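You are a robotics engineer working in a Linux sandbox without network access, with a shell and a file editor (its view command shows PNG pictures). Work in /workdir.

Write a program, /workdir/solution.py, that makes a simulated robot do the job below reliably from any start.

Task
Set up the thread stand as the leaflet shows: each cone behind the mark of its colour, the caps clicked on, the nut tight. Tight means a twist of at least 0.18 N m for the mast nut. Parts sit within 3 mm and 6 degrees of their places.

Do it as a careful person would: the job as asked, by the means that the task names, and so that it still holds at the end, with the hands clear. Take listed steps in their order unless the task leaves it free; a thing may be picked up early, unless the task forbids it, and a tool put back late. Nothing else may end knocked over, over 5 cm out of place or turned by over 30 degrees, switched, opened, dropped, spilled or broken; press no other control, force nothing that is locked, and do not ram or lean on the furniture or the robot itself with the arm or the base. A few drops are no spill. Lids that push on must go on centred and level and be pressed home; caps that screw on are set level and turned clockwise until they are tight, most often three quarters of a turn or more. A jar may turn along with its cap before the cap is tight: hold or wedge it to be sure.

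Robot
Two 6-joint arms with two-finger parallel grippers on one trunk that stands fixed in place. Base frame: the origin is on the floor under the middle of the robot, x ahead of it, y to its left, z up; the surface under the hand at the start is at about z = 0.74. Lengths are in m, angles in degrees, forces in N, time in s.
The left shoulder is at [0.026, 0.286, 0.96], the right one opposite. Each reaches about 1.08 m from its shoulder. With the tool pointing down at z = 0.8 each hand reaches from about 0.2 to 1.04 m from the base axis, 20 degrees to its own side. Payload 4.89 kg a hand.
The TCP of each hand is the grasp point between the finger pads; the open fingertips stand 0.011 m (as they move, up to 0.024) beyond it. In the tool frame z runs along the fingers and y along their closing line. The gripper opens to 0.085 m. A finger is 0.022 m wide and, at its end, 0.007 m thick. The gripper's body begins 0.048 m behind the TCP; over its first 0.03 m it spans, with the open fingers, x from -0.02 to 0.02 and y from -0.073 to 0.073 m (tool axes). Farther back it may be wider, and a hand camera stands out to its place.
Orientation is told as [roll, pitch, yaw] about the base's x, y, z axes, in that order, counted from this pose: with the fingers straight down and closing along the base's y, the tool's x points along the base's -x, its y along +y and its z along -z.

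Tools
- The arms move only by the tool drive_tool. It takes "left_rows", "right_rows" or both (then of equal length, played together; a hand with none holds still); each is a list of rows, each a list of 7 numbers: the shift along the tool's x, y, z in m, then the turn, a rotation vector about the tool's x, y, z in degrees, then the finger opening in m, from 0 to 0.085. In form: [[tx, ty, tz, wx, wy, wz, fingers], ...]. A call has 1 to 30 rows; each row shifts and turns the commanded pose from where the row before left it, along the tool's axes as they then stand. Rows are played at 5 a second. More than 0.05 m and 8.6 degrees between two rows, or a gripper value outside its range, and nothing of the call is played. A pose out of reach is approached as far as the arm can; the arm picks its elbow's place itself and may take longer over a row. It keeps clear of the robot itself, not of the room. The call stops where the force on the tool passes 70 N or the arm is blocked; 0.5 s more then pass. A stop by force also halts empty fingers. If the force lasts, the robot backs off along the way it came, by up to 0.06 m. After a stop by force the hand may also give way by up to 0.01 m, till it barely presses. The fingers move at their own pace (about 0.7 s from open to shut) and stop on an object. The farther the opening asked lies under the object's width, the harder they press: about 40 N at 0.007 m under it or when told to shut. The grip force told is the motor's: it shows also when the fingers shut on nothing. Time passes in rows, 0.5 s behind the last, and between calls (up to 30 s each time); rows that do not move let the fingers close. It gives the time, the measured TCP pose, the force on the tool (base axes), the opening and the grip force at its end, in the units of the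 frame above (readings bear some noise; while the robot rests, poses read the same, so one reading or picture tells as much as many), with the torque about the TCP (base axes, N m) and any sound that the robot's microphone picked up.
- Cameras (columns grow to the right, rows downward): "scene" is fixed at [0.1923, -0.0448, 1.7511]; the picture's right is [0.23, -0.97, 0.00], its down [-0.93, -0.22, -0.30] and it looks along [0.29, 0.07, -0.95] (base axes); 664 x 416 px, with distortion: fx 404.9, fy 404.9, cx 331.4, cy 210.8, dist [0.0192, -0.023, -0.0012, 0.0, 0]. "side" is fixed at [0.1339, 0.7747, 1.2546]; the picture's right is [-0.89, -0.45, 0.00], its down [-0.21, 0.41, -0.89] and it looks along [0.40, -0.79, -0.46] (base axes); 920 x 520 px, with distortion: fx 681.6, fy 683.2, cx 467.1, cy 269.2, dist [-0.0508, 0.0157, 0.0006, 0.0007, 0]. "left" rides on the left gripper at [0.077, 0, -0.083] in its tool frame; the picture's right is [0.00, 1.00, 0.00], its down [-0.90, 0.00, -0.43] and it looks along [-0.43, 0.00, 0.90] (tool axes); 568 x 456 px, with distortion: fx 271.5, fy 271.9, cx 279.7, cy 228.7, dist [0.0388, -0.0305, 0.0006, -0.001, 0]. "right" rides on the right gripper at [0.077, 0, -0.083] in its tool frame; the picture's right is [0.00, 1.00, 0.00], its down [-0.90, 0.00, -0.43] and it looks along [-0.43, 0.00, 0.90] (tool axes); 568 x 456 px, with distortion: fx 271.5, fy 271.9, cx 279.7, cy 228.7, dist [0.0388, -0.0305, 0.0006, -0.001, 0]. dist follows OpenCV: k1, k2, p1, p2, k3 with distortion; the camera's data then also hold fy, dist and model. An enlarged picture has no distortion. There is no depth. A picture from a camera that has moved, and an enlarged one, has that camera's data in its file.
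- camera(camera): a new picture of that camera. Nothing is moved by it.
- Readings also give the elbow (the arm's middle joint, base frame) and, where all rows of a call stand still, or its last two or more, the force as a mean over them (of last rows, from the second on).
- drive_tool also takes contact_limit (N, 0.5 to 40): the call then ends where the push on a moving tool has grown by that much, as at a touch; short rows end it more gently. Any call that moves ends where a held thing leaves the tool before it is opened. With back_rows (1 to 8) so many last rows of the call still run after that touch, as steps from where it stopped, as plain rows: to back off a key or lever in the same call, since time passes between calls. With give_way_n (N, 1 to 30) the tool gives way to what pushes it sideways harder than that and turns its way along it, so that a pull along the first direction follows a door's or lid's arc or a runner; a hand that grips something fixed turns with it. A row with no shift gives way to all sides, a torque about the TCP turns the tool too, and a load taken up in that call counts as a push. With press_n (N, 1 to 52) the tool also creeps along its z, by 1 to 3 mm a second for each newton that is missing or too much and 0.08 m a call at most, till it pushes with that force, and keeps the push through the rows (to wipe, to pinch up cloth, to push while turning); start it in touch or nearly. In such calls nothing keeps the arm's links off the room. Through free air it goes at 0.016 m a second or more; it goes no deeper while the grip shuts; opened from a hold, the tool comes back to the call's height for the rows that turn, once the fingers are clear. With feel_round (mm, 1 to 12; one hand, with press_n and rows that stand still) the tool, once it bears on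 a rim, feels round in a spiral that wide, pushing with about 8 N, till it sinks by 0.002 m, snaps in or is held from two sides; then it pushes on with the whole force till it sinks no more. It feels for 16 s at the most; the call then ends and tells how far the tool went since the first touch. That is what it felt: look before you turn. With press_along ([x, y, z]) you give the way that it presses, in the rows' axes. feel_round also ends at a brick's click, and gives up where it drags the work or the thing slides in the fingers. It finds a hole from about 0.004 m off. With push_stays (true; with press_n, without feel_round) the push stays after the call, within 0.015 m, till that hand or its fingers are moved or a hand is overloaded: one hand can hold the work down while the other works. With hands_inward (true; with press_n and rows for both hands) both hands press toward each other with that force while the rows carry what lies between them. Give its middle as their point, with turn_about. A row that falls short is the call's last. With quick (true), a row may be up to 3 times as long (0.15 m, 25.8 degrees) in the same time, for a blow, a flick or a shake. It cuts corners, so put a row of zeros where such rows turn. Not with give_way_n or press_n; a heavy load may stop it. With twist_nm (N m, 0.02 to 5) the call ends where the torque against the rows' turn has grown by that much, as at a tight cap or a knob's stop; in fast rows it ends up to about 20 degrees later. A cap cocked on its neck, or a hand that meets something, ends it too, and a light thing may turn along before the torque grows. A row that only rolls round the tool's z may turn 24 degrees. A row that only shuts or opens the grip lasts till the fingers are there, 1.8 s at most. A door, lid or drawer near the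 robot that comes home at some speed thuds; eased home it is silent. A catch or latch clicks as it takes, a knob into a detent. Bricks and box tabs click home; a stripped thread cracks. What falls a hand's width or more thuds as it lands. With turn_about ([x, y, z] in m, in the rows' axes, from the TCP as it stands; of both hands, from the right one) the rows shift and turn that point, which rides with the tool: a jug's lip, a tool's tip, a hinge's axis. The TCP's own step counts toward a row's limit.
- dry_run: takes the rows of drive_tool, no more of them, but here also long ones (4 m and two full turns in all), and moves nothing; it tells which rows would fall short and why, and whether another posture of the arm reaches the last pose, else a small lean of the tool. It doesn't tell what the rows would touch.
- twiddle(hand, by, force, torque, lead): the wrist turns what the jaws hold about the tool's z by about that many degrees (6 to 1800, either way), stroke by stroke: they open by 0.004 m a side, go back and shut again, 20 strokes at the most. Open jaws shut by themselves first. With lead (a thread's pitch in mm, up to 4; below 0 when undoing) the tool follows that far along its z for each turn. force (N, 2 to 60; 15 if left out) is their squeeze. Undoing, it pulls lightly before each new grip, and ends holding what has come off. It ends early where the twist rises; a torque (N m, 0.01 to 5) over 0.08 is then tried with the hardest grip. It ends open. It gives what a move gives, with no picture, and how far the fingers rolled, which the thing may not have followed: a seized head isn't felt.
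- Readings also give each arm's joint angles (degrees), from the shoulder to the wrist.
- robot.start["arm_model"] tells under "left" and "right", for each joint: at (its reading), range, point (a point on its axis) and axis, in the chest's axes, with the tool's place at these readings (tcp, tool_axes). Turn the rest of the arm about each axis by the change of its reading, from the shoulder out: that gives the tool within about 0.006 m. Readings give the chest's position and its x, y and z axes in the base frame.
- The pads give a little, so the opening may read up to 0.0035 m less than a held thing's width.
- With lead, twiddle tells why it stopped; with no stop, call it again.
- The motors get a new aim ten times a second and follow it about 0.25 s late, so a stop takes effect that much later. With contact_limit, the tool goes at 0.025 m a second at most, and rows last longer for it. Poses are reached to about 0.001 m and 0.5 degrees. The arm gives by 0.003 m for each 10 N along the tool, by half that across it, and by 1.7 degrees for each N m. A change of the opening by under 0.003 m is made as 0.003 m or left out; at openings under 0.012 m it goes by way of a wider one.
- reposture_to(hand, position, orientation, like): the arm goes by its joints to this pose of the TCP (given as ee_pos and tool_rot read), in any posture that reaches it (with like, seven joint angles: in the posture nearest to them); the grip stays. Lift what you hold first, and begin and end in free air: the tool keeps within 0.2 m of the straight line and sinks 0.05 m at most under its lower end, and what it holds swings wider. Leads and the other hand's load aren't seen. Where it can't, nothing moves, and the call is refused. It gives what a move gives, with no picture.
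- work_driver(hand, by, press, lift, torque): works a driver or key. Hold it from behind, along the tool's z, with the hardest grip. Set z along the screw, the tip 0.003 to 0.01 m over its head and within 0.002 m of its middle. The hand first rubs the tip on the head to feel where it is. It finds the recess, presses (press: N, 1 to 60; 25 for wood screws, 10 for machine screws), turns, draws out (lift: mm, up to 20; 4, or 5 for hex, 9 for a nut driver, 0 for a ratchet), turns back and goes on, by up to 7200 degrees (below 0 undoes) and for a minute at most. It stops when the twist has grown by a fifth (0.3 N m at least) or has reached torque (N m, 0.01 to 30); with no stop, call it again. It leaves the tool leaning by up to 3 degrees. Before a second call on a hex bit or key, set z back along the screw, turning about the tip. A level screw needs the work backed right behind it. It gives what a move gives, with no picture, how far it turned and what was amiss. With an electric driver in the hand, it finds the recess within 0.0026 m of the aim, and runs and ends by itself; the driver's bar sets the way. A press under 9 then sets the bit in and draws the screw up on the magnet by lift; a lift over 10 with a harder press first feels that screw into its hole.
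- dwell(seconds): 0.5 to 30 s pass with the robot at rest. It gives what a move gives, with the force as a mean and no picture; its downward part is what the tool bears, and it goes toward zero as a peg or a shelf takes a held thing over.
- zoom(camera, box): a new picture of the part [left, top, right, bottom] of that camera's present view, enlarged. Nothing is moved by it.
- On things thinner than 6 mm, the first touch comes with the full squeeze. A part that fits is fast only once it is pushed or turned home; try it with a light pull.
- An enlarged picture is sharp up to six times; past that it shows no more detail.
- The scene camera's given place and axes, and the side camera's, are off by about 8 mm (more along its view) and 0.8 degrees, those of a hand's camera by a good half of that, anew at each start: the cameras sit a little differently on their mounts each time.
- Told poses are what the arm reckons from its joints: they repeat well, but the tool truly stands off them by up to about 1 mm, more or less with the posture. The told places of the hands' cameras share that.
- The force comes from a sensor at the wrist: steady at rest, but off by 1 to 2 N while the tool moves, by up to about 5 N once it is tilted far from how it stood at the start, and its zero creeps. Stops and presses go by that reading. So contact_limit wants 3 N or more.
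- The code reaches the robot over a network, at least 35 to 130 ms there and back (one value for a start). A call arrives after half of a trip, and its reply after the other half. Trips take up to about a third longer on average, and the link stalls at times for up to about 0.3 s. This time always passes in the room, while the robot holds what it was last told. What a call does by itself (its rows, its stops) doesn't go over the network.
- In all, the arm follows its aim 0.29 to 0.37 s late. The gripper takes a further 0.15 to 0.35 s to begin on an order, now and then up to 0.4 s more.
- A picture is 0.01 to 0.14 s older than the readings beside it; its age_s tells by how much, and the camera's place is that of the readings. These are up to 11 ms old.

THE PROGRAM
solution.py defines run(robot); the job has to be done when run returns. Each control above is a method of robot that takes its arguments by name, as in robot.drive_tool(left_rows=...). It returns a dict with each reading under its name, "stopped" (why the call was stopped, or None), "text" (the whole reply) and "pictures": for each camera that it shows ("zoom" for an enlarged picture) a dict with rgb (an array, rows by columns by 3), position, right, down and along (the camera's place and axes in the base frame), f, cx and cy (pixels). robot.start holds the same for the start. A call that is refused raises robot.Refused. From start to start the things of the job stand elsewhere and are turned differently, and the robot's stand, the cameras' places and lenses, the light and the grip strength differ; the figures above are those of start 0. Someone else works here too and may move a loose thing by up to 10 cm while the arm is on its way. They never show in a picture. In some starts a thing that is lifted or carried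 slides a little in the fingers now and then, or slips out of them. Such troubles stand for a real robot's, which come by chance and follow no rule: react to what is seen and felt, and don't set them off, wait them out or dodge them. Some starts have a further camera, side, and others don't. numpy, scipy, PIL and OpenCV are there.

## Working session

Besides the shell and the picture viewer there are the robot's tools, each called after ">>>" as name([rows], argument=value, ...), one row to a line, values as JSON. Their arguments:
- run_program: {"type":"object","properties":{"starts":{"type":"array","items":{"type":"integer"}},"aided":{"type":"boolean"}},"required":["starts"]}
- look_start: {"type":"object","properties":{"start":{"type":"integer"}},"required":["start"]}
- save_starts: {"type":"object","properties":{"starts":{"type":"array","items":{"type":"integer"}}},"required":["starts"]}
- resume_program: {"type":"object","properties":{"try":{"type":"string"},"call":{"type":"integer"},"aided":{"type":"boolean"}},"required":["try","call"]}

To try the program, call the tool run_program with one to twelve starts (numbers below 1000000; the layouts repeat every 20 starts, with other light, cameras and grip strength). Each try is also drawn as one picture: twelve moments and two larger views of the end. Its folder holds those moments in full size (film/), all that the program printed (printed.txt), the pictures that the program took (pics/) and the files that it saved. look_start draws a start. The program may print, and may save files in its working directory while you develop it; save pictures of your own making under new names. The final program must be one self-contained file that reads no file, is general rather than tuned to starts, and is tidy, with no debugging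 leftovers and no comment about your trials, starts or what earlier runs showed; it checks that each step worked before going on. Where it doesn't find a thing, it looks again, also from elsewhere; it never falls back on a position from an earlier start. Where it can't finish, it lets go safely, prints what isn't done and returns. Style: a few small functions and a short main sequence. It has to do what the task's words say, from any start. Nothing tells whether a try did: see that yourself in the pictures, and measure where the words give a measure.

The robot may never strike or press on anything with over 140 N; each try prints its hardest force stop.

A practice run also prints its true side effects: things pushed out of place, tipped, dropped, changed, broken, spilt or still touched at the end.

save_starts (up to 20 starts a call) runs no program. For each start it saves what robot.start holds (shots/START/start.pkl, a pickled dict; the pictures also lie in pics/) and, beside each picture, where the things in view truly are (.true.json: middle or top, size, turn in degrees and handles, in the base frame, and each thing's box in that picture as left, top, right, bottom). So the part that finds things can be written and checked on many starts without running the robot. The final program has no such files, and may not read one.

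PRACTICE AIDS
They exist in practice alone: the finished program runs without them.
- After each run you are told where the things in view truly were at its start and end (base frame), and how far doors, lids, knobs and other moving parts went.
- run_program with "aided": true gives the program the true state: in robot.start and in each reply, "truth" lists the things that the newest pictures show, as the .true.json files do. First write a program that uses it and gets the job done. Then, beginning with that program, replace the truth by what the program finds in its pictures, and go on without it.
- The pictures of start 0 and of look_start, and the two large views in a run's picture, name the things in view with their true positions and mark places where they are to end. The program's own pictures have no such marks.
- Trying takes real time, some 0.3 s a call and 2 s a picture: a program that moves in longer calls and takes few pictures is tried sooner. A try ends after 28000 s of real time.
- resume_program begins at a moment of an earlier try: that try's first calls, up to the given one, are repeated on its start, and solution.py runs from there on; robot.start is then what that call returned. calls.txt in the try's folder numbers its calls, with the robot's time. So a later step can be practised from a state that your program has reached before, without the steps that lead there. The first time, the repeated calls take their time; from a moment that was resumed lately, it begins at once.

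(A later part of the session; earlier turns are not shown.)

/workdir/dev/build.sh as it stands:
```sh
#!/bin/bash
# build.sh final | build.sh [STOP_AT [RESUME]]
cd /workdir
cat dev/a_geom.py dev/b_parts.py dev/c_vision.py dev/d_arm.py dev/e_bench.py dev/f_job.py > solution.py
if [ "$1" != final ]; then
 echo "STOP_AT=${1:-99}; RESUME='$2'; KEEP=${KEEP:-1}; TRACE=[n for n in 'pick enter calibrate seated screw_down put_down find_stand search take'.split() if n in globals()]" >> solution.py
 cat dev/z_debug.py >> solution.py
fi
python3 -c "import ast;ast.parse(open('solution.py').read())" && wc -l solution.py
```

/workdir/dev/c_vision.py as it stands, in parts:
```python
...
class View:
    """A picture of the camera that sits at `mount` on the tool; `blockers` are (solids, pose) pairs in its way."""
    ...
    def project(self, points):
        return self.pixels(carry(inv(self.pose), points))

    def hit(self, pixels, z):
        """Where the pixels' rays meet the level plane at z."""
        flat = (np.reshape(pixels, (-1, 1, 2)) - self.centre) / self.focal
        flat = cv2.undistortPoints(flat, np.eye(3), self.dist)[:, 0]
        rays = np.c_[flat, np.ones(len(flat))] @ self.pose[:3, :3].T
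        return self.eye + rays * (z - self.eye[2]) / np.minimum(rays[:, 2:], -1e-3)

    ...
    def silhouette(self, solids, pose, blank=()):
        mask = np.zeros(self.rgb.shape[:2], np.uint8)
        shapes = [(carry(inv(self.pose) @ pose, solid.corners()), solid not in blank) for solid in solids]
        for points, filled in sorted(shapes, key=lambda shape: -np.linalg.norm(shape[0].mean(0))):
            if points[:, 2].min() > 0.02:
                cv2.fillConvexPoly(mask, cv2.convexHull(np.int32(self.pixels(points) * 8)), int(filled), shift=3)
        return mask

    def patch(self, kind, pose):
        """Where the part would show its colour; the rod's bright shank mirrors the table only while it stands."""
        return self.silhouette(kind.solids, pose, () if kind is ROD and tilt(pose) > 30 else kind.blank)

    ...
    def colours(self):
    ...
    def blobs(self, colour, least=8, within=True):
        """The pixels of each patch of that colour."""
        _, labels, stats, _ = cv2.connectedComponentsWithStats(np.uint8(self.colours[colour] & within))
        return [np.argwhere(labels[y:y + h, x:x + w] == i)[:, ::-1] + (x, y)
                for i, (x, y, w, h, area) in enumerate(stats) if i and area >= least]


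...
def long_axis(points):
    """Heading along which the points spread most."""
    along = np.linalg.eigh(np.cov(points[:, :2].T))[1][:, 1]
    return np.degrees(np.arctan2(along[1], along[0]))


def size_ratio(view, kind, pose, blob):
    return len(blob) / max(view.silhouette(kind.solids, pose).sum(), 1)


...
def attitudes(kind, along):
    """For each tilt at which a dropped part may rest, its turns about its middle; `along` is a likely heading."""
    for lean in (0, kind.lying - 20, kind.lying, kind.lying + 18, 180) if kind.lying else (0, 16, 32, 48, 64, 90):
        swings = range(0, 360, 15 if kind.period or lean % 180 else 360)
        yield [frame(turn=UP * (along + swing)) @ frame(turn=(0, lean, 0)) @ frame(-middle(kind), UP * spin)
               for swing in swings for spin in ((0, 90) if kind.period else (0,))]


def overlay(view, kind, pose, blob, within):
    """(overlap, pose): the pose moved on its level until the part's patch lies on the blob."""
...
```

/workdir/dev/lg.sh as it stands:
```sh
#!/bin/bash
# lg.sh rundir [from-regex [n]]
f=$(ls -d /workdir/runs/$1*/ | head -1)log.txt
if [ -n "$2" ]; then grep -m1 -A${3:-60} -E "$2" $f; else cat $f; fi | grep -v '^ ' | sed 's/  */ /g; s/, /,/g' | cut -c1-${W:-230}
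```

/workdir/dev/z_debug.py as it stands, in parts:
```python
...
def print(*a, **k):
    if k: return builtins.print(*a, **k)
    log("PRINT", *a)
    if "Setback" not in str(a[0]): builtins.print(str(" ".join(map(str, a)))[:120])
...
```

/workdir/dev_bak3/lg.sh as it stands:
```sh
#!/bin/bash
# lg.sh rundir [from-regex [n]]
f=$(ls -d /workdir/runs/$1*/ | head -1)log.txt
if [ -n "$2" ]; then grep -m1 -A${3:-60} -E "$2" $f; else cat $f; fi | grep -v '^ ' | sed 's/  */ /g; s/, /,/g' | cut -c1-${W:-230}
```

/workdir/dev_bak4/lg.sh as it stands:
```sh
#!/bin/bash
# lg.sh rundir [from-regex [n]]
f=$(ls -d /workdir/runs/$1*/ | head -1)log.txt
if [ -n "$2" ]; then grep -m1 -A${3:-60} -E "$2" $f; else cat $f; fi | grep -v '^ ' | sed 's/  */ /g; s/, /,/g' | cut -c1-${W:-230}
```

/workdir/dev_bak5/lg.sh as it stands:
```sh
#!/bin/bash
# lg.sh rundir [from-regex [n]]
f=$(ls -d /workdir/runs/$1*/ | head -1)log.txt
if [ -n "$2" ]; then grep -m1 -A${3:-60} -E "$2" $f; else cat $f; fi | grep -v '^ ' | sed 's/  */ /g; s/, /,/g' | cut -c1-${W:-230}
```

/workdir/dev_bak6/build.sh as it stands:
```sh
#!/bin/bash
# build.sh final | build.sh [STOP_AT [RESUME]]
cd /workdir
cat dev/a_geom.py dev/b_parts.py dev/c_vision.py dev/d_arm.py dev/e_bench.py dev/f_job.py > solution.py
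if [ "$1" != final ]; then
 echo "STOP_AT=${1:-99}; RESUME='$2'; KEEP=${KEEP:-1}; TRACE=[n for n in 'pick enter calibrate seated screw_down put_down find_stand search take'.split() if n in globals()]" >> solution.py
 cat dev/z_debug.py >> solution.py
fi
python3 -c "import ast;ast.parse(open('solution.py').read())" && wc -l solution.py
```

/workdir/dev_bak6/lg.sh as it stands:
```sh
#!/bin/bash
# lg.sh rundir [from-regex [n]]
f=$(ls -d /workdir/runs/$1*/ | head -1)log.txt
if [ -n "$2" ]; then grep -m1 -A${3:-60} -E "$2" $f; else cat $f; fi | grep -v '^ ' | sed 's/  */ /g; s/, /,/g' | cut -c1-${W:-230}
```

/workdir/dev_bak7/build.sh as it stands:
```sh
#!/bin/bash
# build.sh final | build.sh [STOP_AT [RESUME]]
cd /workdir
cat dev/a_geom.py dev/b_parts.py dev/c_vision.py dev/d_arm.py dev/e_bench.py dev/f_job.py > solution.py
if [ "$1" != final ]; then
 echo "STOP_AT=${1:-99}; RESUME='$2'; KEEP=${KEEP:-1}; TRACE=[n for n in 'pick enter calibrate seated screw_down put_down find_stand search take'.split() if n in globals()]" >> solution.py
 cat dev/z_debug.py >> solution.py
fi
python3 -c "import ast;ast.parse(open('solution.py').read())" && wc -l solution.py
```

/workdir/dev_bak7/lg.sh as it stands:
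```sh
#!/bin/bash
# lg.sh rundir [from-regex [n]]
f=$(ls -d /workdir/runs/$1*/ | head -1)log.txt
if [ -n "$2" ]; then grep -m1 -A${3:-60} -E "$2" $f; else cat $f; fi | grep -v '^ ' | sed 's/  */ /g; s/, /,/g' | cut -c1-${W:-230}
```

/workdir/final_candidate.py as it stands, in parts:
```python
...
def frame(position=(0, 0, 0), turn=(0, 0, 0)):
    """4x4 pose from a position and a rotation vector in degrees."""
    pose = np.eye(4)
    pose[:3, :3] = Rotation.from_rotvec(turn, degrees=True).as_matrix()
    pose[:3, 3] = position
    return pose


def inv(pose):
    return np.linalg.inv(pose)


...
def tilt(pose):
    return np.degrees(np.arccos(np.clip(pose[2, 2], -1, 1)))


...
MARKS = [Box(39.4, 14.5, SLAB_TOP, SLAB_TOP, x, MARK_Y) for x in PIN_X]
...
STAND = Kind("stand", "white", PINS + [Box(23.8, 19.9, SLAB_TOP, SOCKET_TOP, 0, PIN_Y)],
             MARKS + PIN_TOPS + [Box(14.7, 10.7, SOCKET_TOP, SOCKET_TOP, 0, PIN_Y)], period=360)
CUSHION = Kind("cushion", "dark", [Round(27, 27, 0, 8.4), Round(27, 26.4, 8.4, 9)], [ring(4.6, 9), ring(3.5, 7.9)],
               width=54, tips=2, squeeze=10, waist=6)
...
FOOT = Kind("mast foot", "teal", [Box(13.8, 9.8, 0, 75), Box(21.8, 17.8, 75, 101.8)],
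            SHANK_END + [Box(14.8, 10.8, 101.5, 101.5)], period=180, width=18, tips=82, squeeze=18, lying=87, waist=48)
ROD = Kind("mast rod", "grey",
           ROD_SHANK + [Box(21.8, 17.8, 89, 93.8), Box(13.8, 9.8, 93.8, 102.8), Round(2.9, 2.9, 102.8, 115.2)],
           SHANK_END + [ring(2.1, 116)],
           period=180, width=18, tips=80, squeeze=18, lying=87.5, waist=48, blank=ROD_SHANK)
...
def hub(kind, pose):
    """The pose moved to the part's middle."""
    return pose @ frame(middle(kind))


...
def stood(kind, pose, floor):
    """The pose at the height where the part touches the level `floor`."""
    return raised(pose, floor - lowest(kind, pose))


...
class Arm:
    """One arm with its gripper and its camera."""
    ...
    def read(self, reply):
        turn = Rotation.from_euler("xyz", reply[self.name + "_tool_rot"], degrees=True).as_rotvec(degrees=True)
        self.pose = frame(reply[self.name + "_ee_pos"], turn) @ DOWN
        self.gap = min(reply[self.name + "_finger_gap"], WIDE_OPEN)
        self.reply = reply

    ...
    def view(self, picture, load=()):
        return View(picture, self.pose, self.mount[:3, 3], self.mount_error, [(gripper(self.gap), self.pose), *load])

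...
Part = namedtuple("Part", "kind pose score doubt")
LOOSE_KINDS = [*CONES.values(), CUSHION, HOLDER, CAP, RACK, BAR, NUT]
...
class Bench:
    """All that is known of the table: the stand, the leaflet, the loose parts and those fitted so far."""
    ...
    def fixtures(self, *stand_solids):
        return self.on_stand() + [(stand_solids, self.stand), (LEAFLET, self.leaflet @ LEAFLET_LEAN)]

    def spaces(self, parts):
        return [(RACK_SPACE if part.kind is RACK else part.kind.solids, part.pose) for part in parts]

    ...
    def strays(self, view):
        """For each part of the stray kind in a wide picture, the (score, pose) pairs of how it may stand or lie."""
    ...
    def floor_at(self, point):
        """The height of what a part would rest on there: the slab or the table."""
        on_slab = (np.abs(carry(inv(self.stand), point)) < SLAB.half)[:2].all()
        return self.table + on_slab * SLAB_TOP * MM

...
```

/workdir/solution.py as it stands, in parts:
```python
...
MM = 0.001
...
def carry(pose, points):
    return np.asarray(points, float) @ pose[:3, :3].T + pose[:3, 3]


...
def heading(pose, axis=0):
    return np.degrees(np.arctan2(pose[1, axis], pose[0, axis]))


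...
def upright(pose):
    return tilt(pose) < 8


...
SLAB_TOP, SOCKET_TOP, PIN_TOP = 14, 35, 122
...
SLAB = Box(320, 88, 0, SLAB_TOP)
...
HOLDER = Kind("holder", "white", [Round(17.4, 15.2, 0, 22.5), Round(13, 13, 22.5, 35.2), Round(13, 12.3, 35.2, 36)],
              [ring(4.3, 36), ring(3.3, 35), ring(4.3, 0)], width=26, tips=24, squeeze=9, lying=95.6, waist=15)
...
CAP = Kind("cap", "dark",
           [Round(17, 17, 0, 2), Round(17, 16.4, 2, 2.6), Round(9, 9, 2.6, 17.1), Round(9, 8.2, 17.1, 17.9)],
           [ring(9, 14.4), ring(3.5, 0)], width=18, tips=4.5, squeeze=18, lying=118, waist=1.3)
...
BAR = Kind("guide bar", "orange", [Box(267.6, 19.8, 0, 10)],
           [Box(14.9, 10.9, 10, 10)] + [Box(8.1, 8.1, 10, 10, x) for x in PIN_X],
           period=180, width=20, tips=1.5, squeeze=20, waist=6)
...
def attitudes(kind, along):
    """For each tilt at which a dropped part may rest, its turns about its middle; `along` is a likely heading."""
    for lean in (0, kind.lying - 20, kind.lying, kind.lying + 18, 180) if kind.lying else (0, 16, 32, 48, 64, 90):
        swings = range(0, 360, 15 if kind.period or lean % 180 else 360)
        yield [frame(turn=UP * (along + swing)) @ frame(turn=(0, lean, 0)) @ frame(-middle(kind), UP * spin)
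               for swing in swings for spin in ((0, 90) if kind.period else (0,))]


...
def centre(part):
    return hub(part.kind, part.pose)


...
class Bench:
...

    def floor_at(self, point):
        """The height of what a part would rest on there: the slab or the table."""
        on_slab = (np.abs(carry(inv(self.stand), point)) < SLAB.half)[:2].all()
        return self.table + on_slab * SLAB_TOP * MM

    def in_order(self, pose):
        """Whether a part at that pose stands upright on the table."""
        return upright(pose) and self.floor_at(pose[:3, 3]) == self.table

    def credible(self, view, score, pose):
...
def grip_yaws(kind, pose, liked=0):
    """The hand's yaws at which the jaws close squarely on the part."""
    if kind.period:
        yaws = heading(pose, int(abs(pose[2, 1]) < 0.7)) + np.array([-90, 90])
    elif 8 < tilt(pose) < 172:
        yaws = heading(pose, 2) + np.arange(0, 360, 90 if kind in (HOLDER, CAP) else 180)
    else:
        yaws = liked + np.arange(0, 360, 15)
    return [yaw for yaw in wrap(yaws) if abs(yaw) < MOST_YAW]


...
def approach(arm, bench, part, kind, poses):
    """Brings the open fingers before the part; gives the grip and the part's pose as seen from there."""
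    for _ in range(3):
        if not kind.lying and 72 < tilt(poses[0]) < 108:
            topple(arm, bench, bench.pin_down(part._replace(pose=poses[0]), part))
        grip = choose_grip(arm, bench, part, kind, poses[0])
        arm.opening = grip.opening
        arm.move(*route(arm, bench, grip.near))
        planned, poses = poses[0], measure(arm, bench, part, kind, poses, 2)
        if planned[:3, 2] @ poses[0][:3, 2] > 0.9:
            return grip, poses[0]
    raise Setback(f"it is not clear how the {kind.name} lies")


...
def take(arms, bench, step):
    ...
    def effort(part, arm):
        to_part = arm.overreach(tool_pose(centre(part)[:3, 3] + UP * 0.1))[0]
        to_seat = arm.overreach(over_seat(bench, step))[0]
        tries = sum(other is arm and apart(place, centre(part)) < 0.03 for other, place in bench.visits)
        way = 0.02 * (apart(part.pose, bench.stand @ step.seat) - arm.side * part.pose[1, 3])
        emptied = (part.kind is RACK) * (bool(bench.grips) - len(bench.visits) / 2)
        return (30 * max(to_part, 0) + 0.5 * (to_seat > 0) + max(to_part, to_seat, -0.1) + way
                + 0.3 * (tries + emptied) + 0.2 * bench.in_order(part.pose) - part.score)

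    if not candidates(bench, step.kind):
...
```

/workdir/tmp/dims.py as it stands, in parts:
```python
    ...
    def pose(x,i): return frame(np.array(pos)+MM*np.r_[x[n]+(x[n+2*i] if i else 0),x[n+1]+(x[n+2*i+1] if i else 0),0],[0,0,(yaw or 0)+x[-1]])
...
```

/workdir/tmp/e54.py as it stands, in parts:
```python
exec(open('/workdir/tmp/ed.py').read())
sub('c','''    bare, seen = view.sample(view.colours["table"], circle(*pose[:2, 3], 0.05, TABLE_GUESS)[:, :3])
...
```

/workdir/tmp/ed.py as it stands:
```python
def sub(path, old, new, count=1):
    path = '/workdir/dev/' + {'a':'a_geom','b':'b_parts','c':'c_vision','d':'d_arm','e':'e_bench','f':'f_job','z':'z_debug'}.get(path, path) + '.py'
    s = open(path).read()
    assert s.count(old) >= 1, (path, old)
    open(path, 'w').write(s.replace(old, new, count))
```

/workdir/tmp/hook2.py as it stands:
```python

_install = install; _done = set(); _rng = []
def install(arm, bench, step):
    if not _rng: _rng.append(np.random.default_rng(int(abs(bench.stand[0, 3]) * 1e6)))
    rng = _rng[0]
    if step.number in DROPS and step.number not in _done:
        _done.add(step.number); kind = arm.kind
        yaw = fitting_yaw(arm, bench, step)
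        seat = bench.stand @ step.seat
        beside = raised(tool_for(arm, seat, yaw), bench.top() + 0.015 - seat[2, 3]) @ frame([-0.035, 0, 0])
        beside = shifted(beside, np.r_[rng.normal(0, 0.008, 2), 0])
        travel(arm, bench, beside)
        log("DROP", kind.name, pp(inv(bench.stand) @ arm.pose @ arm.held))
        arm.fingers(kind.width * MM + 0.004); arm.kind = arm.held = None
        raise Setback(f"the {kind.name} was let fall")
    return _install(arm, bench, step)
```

```bash
cd /workdir; W=260 dev/lg.sh 047_start110 "^\[154\|" 14 | grep -v hyp; W=260 dev/lg.sh 047_start110 "^\[192\|.*measured" 10| grep -v hyp;  W=260 dev/lg.sh 047_start110 "^\[378\|.*STEP" 30| grep -v hyp; ls runs/047_start110 | tr '\n' ' ' | cut -c1-900; ls runs/047_start187/pics | sed -n 1,200p | tr '\n' ' ' | cut -c1-1500
```

```text
[154|357s] fit cushion share 0.68 (559.9,10.8,774.2|[-40.6 32.6 97.5]) d (-0.4,0.5,-0.7|[ 1.6 -2.4 -1. ])
[154|359s] fit cushion share 0.81 (559.3,7.8,760.8|[-12.9 7.8 106.5]) d (-0.8,1.2,-1.3|[-1.6 -3.1 1.4])
[154|359s] fit cushion share 0.81 (559.3,7.7,760.4|[-12.9 7.7 106.9]) d (0.0,0.0,-0.3|[-0.1 -0.1 0.4])
[192|455s] measured cushion 20 hub [559. 8.9 764.5] tilt 12.0 head 155.0 TRUE {'name': 'cone cushion','centre': [0.559,0.009,0.764],'size': [0.054,0.054,0.009],'yaw': -40.0,'tilt': 12,'foot_top_z': [0.752,0.775]}
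[193|456s] grip [-25.02 -20. 0.07] crowd 449 1.6s
[194|460s] drive r 20 t 364.5 [0.5472,0.0121,0.8148] [0.3,-20.2,-25.1] F [-7.7,-6.8,10.5] gap 0.068 4.3 Tq [0.06,-0.18,0.01] 
[195|462s] drive r 3 t 365.8 [0.5475,0.0125,0.8146] [0.3,-20.4,-25.0] F [-8.8,-13.8,19.5] gap 0.0688 7.7 Tq [0.07,-0.16,0.14] 
[195|462s] SETBACK the right arm was held up
[195|462s] PRINT Setback: the right arm was held up
[196|464s] drive l 3 t 367.1 [0.4196,0.4792,1.1001] [-0.1,-0.4,-0.3] F [-0.2,0.0,0.3] gap 0.0851 0.1 Tq [-0.02,-0.03,0.0] 
[196|464s] off goal [-0.7 -0.7 0.7] [-0. -0.1 -0. ]
[197|465s] drive r 5 t 368.7 [0.5498,0.0161,0.9107] [0.0,-20.0,-24.9] F [-1.1,0.3,-0.5] gap 0.0664 0.0 Tq [-0.01,-0.14,0.01] 
[198|466s] drive r 3 t 370.0 [0.5482,0.0126,0.9168] [0.0,-20.0,-24.9] F [-0.5,0.5,-0.3] gap 0.0664 0.0 Tq [-0.05,-0.06,-0.02] 
[198|466s] off goal [ 0.7 0.1 -0.5] [-0.1 0.5 -0. ]
[378|811s] ==== STEP 3 cushion try 0 loose: cus25,37L hol38,36 hol72,36 cap40,-29 cap42,-36 cap43,-21 cap46,-27 rac56,-29 gui33,-23 yel66,19 red64,28 hol66,11 nut53,-15 gre55,13 blu56,31 hol40,11
[378|811s] > take cushion
[379|812s] drive r 5 t 693.2 [0.4198,0.0088,1.0499] [0.3,-8.6,-6.7] F [-0.2,1.5,-0.5] gap 0.0664 0.2 Tq [-0.2,-0.01,-0.01] 
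[380|813s] drive r 13 t 696.5 [0.4211,-0.4788,1.1017] [-0.2,-0.2,0.1] F [0.1,0.9,0.1] gap 0.0851 0.0 Tq [-0.13,0.04,0.02] 
[380|813s] off goal [1.1 1.2 1.7] [-0.2 -0.2 0.1]
[380|813s] > pick left cushion cushion
[381|815s] drive l 16 t 700.4 [0.2801,0.3535,0.9288] [0.3,-0.2,-77.7] F [-0.1,-0.3,0.5] gap 0.0851 0.0 Tq [0.03,0.01,0.02] 
[381|815s] off goal [-0.1 -0.1 -1.2] [-0.1 -0.3 -0.2]
[383|820s] fit cushion share 0.5 (251.6,354.3,764.6|[ 39.7 54.3 -65.7]) d (4.9,-2.6,10.1|[-4. -0.9 1.3])
[383|820s] fit cushion share 0.54 (251.8,353.7,764.5|[ 38.8 54.3 -64.9]) d (0.4,0.0,0.5|[-1.1 -0.4 0.4])
[383|820s] measured cushion 1 hub [253. 349.9 766.5] tilt 62.7 head -71.8 TRUE {'name': 'cone holder','centre': [0.382,0.361,0.758],'size': [0.036,0.036,0.036],'yaw': -42.0,'tilt': 0,'foot_top_z': [0.74,0.776]}
[384|820s] grip [-71.83 55. 0.07] crowd 0 0.2s
[385|822s] drive l 14 t 706.2 [0.2643,0.3148,0.7975] [-0.1,55.0,-71.7] F [0.6,-2.1,-0.7] gap 0.0664 0.2 Tq [0.25,0.1,0.03] 
[386|822s] fit cushion share 0.71 (251.5,353.9,764.3|[ 38.5 54.5 -64.5]) d (0.0,-0.2,-0.2|[-0.4 -0. 0.1])
[386|822s] fit cushion share 0.68 (251.5,353.6,764.2|[ 38.2 54.9 -63.9]) d (0.2,-0.1,0.2|[-0.7 0.2 0.2])
[386|822s] measured cushion 1 hub [252.8 349.8 766.3] tilt 62.9 head -70.6 TRUE {'name': 'cone holder','centre': [0.382,0.361,0.758],'size': [0.036,0.036,0.036],'yaw': -42.0,'tilt': 0,'foot_top_z': [0.74,0.776]}
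[387|823s] drive l 3 t 707.8 [0.2626,0.3227,0.7916] [-0.2,55.0,-70.8] F [0.6,-1.1,-0.2] gap 0.0664 0.1 Tq [0.12,0.06,0.07] 
[388|824s] drive l 1 {'contact_limit': 5} t 709.4 [0.2566,0.3385,0.7787] [-0.2,55.0,-70.8] F [1.0,-1.5,0.1] gap 0.0664 0.1 Tq [0.12,0.1,0.1] 
[389|825s] drive l 1 t 710.8 [0.2567,0.3385,0.7787] [-0.2,55.0,-70.8] F [1.1,-1.4,0.0] gap 0.0445 0.1 Tq [0.12,0.1,0.11] 
[390|826s] drive l 1 t 712.2 [0.2567,0.3385,0.7787] [-0.2,55.0,-70.8] F [0.8,-1.2,-0.3] gap 0.0664 0.1 Tq [0.15,0.08,0.1] 
[390|826s] SETBACK the fingers missed the cushion
[390|826s] PRINT Setback: the fingers missed the cushion
[391|827s] drive l 6 t 714.1 [0.2559,0.3384,0.9172] [0.2,55.2,-70.7] F [0.9,-0.7,-1.1] gap 0.0664 0.2 Tq [0.18,0.12,0.1] 
[391|827s] off goal [-0.8 -0.1 -0.1] [ 0.3 -0.2 -0.2]
[392|827s] drive r 3 t 715.4 [0.4215,-0.4789,1.1015] [-0.2,-0.2,0.1] F [0.4,1.1,-0.1] gap 0.0851 0.0 Tq [-0.15,0.09,0.01] 
[392|827s] ==== STEP 3 cushion try 1 loose: hol72,36 cap40,-29 cap42,-36 cap43,-21 cap46,-27 rac56,-29 gui33,-23 yel66,19 red64,28 hol66,11 nut53,-15 gre55,13 blu56,31 hol40,11 hol39,36 cus25,35L
[392|827s] > search cushion
[393|828s] drive l 5 t 717.0 [0.2558,0.3382,1.0495] [0.2,55.1,-70.7] F [-0.2,-1.6,-0.8] gap 0.0664 0.1 Tq [0.24,0.03,-0.06] 
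[394|830s] drive l 13 t 720.3 [0.4202,0.4805,1.1012] [-0.1,0.0,0.0] F [-0.4,-0.9,-0.3] gap 0.0851 0.2 Tq [0.11,-0.06,0.0] 
[394|830s] off goal [0.2 0.5 1.2] [-0.1 0. 0. ]
[395|831s] drive l 7 t 722.4 [0.3843,0.297,1.0992] [0.0,10.0,0.0] F [-0.1,-0.4,0.7] gap 0.0851 0.1 Tq [0.09,-0.02,-0.01] 
calls.txt f051cus.jpg f054cus.jpg f092cus.jpg f095cus.jpg f100sta.jpg f101cus.jpg f102pin.jpg f108cus.jpg f113cus.jpg f116cus.jpg f154cus.jpg f192cus.jpg f227cus.jpg f230cus.jpg f235sta.jpg f236cus.jpg f237pin.jpg f243cus.jpg f245cus.jpg f248cus.jpg f280cus.jpg f283cus.jpg f320cus.jpg f324cap.jpg f327cap.jpg f362cus.jpg f365cus.jpg f370sta.jpg f371cus.jpg f372pin.jpg f378cus.jpg f383cus.jpg f386cus.jpg f421cus.jpg film film.png log.txt pics printed.txt solution.py state00.pkl state00_1.pkl state01.pkl state01_1.pkl state01_2.pkl state01_3.pkl state02.pkl state02_1.pkl state02_2.pkl state02_3.pkl state03.pkl state03_1.pkl state03_10.pkl state03_11.pkl state03_12.pkl state03_13.pkl state03_2.pkl state03_3.pkl state03_4.pkl state03_5.pkl state03_6.pkl state03_7.pkl state03_8.pkl state03_9.pkl 
000_left.json 000_left.png 000_right.json 000_right.png 000_scene.json 000_scene.png 000_side.json 000_side.png 007_left.json 007_left.png 010_left.json 010_left.png 012_left.json 012_left.png 015_left.json 015_left.png 017_left.json 017_left.png 020_left.json 020_left.png 022_left.json 022_left.png 025_left.json 025_left.png 027_left.json 027_left.png 030_left.json 030_left.png 036_right.json 036_right.png 038_right.json 038_right.png 040_right.json 040_right.png 043_right.json 043_right.png 045_right.json 045_right.png 048_right.json 048_right.png 050_right.json 050_right.png 053_right.json 053_right.png 055_right.json 055_right.png 058_right.json 058_right.png 065_right.json 065_right.png 066_zoom.json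 066_zoom.png 069_zoom.json 069_zoom.png 083_left.json 083_left.png 086_left.json 086_left.png 088_left.json 088_left.png 090_left.json 090_left.png 093_left.json 093_left.png 098_right.json 098_right.png 101_right.json 101_right.png 103_right.json 103_right.png 105_right.json 105_right.png 107_right.json 107_right.png 114_left.json 114_left.png 115_zoom.json 115_zoom.png 119_zoom.json 119_zoom.png 125_left.json 125_left.png 126_zoom.json 126_zoom.png 127_zoom.json 127_zoom.png 133_zoom.json 133_zoom.png 138_right.json 138_right.png 139_zoom.json 139_zoom.png 143_zoom.json 143_zoom.png 155_left.json 155_left.png 157_left.json 157_left.png 160_left.json 160_left.png 162_left.json 162_left.png 164_left.json 164_left.png 169_right.json 169_right.png 171_right.json 171_right.png 
```

```bash
cd /workdir; ls runs/047_start187/pics | grep png | sed -n 50,70p | tr '\n' ' '; python3 - <<'E'
from PIL import Image
import glob
p=sorted(glob.glob('runs/047_start187/pics/1[5-9]*_[lr]*.png'))
ims=[Image.open(p[i]).crop((84,60,484,380)) for i in (3,4,8,9)]+[Image.open('runs/047_start110/'+n).resize((400,320)) for n in ('f154cus.jpg','f383cus.jpg')]
W=Image.new('RGB',(1200,640))
for i,m in enumerate(ims): W.paste(m,(i%3*400,i//3*320))
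W.save('tmp/m.png')
E
grep -n "grip\|^\[15[5-7]|" runs/047_start110/log.txt | sed -n 4,12p | cut -c1-220
```

```text
160_left.png 162_left.png 164_left.png 169_right.png 171_right.png 173_right.png 175_right.png 178_right.png 183_right.png 184_zoom.png 187_zoom.png 193_right.png 194_zoom.png 195_zoom.png 202_zoom.png 204_zoom.png 207_zoom.png 211_left.png 213_left.png 215_left.png 217_left.png 271:[155|368s] grip [-25.22 -20.     0.07] crowd 453 2.3s
272:[156|371s]    drive l 14  t 287.0 [0.5457, 0.0114, 0.8142] [0.4, -20.0, -25.1] F [-6.5, -6.2, 7.7] gap 0.0675 3.5 Tq [0.13, -0.22, 0.03]  
273:[157|372s]    drive l 3  t 288.4 [0.5469, 0.0127, 0.8128] [0.0, -20.3, -25.5] F [-7.3, -8.9, 10.5] gap 0.0675 3.5 Tq [0.29, -0.09, 0.08]  
274:[157|372s] SETBACK the left arm was held up
275:[157|372s] PRINT Setback: the left arm was held up
360:[193|456s] grip [-25.02 -20.     0.07] crowd 449 1.6s
439:[228|541s] grip [-30.     0.     0.07] crowd 0 1.3s
511:[281|642s] grip [30.    0.    0.07] crowd 105 1.1s
568:[325|726s] grip [-89.9    0.     0.03] crowd 162 0.9s
```

View /workdir/tmp/m.png

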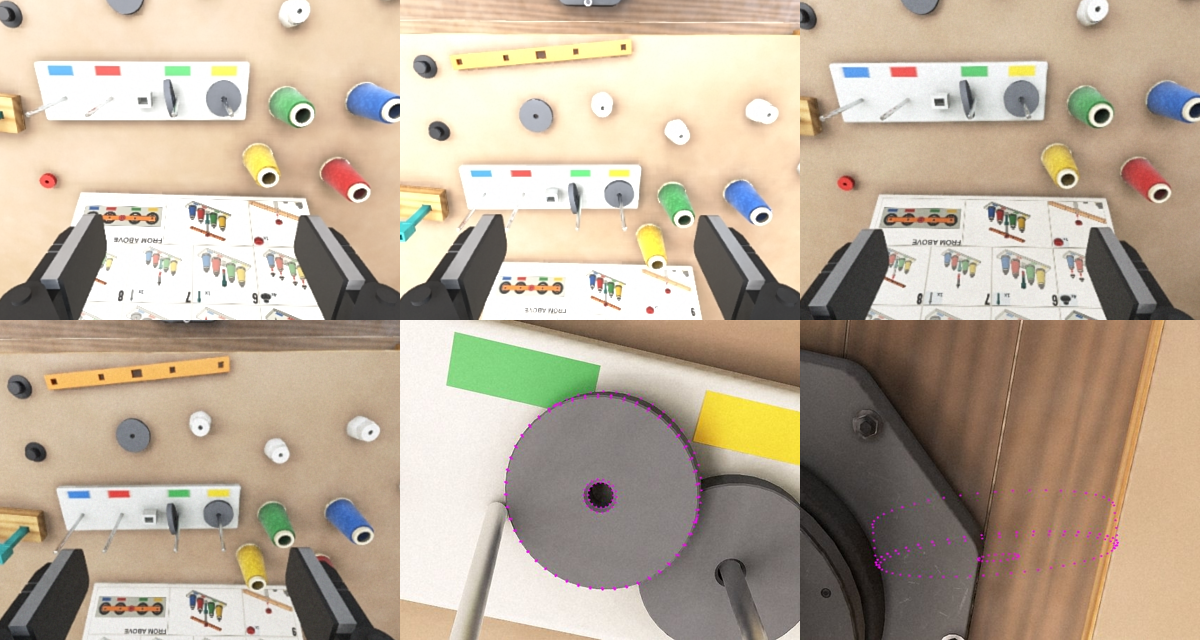

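```bash
cd /workdir; cat > tmp/offl.py <<'E'
import sys, json, pickle, glob
src=''.join(open(f'/workdir/dev/{n}.py').read() for n in 'a_geom b_parts c_vision d_arm e_bench f_job'.split())
exec(src)
from PIL import Image
np.set_printoptions(precision=2, suppress=True, linewidth=200)
ALL={k.name:k for k in [*LOOSE_KINDS,FOOT,ROD,STAND]}
def restore(path):
    S=pickle.load(open(path,'rb')); arms={}
    for d in S['arms']:
        a=Arm.__new__(Arm); a.__dict__.update(d); a.lens=View.__new__(View); a.lens.__dict__.update(d['lens']); a.kind=ALL.get(a.kind); arms[a.name]=a
    b=Bench(); b.__dict__.update(S['bench']); b.loose=[Part(ALL[p[0]],*p[1:]) for p in b.loose]; b.fitted=[(ALL[k],s) for k,s in b.fitted]
    return arms,b
def load(png,arm,gap=0.085):
    j=json.load(open(png[:-3]+'json')); j['rgb']=np.array(Image.open(png).convert('RGB'))
    told=frame(j['position']); told[:3,:3]=Rotation.from_matrix(np.array([j['right'],j['down'],j['along']]).T).as_matrix()
    arm.pose=told@inv(arm.mount); arm.gap=gap; arm.kind=None
    return arm.view(j)
E
cat > tmp/t1.py <<'E'
exec(open('/workdir/tmp/offl.py').read())
arms,b=restore('runs/047_start187/state01_1.pkl'); b.stray=CUSHION
true=frame([0.585,-0.017,0.78]); ims=[]
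for png in ['162_left','164_left','175_right','178_right','155_left','157_left','169_right']:
    v=load(f'runs/047_start187/pics/{png}.png',arms[png[4:]])
    known=b.spaces(p for p in b.loose if p.kind is not CUSHION)+b.fixtures(*STAND.solids,*MARKS)
    covered=sum(v.silhouette(*t) for t in known); within=v.clear&(cv2.dilate(covered,np.ones((3,3),np.uint8))==0)
    c=v.project(true[:3,3])
    for blob in v.blobs('dark',30,within):
        if np.linalg.norm(blob.mean(0)-c)<20:
            floor=b.floor_at(v.hit(blob.mean(0),0.76)[0]); spots=v.hit(blob,floor+0.01); place=frame([*spots.mean(0)[:2],floor])
            best=[max((overlay(v,CUSHION,stood(CUSHION,p,floor),blob,within) for p in ps),key=lambda f:f[0]) for ps in attitudes(CUSHION,long_axis(spots))]
            print(png,len(blob),'ratio %.2f'%size_ratio(v,CUSHION,place,blob),np.array([s for s,p in best]), 'within', np.array([within[v.patch(CUSHION,p)>0].mean() for s,p in best]))
    print('  strays',[(round(l[0][0],2),hub(CUSHION,l[0][1])[:3,3].round(3),round(tilt(l[0][1]))) for l in b.strays(v)])
    im=v.rgb.copy(); im[v.colours['dark']&within]=(255,0,255); x,y=np.int32(c)
    ims.append(np.vstack([cv2.resize(np.pad(a,((60,60),(60,60),(0,0)))[y+20:y+100,x+20:x+100],(180,180),interpolation=0) for a in (v.rgb,im)]))
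Image.fromarray(np.hstack(ims)).save('tmp/m.png')
E
python3 tmp/t1.py
```

```text
162_left 270 ratio 0.25 [0.3  0.3  0.33 0.4  0.59 0.82] within [0.82 0.82 0.83 0.8  0.73 0.68]
  strays [(np.float64(0.93), array([ 0.45, -0.08,  0.75]), 16), (np.float64(0.82), array([ 0.58, -0.02,  0.78]), 90)]
164_left 235 ratio 0.33 [0.4  0.42 0.46 0.57 0.77 0.89] within [0.8  0.79 0.77 0.72 0.67 0.68]
  strays [(np.float64(0.85), array([ 0.45, -0.07,  0.76]), 32), (np.float64(0.89), array([ 0.58, -0.02,  0.78]), 90)]
175_right 283 ratio 0.25 [0.31 0.31 0.33 0.41 0.62 0.78] within [0.82 0.82 0.83 0.79 0.73 0.69]
  strays [(np.float64(0.97), array([ 0.45, -0.08,  0.74]), 0), (np.float64(0.78), array([ 0.58, -0.01,  0.78]), 90)]
178_right 270 ratio 0.37 [0.47 0.5  0.54 0.55 0.63 0.64] within [0.77 0.76 0.77 0.75 0.72 0.81]
  strays [(np.float64(0.96), array([ 0.45, -0.07,  0.75]), 16), (np.float64(0.64), array([ 0.58, -0.02,  0.78]), 90)]
155_left 312 ratio 0.38 [0.68 0.73 0.82 0.89 0.86 0.85] within [0.48 0.45 0.42 0.41 0.47 0.37]
155_left 135 ratio 0.17 [0.25 0.29 0.32 0.37 0.49 0.62] within [0.66 0.63 0.61 0.63 0.58 0.5 ]
  strays [(np.float64(0.88), array([ 0.45, -0.07,  0.75]), 16)]
157_left 476 ratio 0.39 [0.62 0.67 0.72 0.8  0.77 0.76] within [0.63 0.66 0.71 0.53 0.58 0.66]
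157_left 257 ratio 0.23 [0.4  0.44 0.55 0.73 0.8  0.85] within [0.55 0.51 0.44 0.38 0.4  0.4 ]
  strays [(np.float64(0.8), array([ 0.58, -0.02,  0.78]), 48)]
169_right 387 ratio 0.49 [0.64 0.69 0.74 0.85 0.83 0.89] within [0.57 0.6  0.66 0.71 0.66 0.7 ]
  strays [(np.float64(0.95), array([ 0.39, -0.38,  0.75]), 16), (np.float64(0.95), array([ 0.45, -0.08,  0.74]), 0), (np.float64(0.89), array([ 0.58, -0.02,  0.78]), 90)]
```

View /workdir/tmp/m.png

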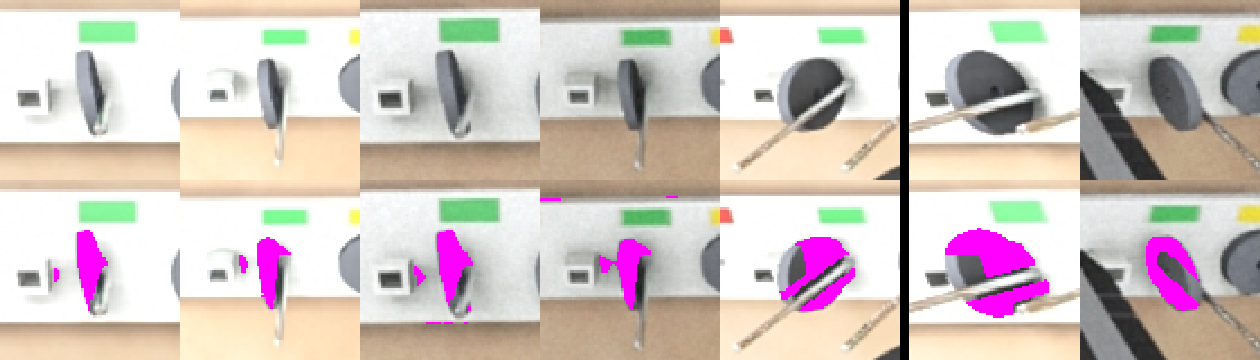

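```bash
cd /workdir; python3 - <<'E'
exec(open('/workdir/tmp/ed.py').read())
sub('c', "if kind.lying else (0, 16, 32, 48, 64, 90):", "if kind.lying else range(0, 91, 15):")
sub('f', "if not kind.lying and 72 < tilt(poses[0]) < 108:", "if kind is BAR and 60 < tilt(poses[0]) < 120:")
sub('e', '''    def floor_at(self, point):
        """The height of what a part would rest on there: the slab or the table."""
        on_slab = (np.abs(carry(inv(self.stand), point)) < SLAB.half)[:2].all()
        return self.table + on_slab * SLAB_TOP * MM

    def in_order(self, pose):
        """Whether a part at that pose stands upright on the table."""
        return upright(pose) and self.floor_at(pose[:3, 3]) == self.table
''', '''    def over_slab(self, point):
        return (np.abs(carry(inv(self.stand), point)) < SLAB.half)[:2].all()

    def floor_at(self, point):
        """The height of what a part would rest on there: the slab or the table."""
        return self.table + self.over_slab(point) * SLAB_TOP * MM

    def in_order(self, pose):
        """Whether a part at that pose stands upright on the table."""
        return upright(pose) and not self.over_slab(pose[:3, 3])
''')
sub('f', '''        return (30 * max(to_part, 0) + 0.5 * (to_seat > 0) + max(to_part, to_seat, -0.1) + way
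                + 0.3 * (tries + emptied) + 0.2 * bench.in_order(part.pose) - part.score)
''', '''        urgency = 0.4 * bench.over_slab(centre(part)[:3, 3]) - 0.2 * bench.in_order(part.pose)
        return (30 * max(to_part, 0) + 0.5 * (to_seat > 0) + max(to_part, to_seat, -0.1) + way
                + 0.3 * (tries + emptied) - urgency - part.score)
''')
sub('f', '''        yaws = heading(pose, 2) + np.arange(0, 360, 90 if kind in (HOLDER, CAP) else 180)
''', '''        swings = np.arange(0, 360, 15)
        skew = np.abs(np.sin(np.radians(swings))) * np.sin(np.radians(tilt(pose)))
        yaws = heading(pose, 2) + swings[(skew < 0.15) | (swings % 90 == 0) & (kind in (HOLDER, CAP))]
''')
E
KEEP=0 dev/build.sh 4; echo "DROPS=(0,1,2,3)" >> solution.py; cat tmp/hook2.py >> solution.py; sed -i 's/    if step.number in DROPS and step.number not in _done:/    if step.number in DROPS and step.number not in _done:/' solution.py
```

```text
1923 solution.py
```

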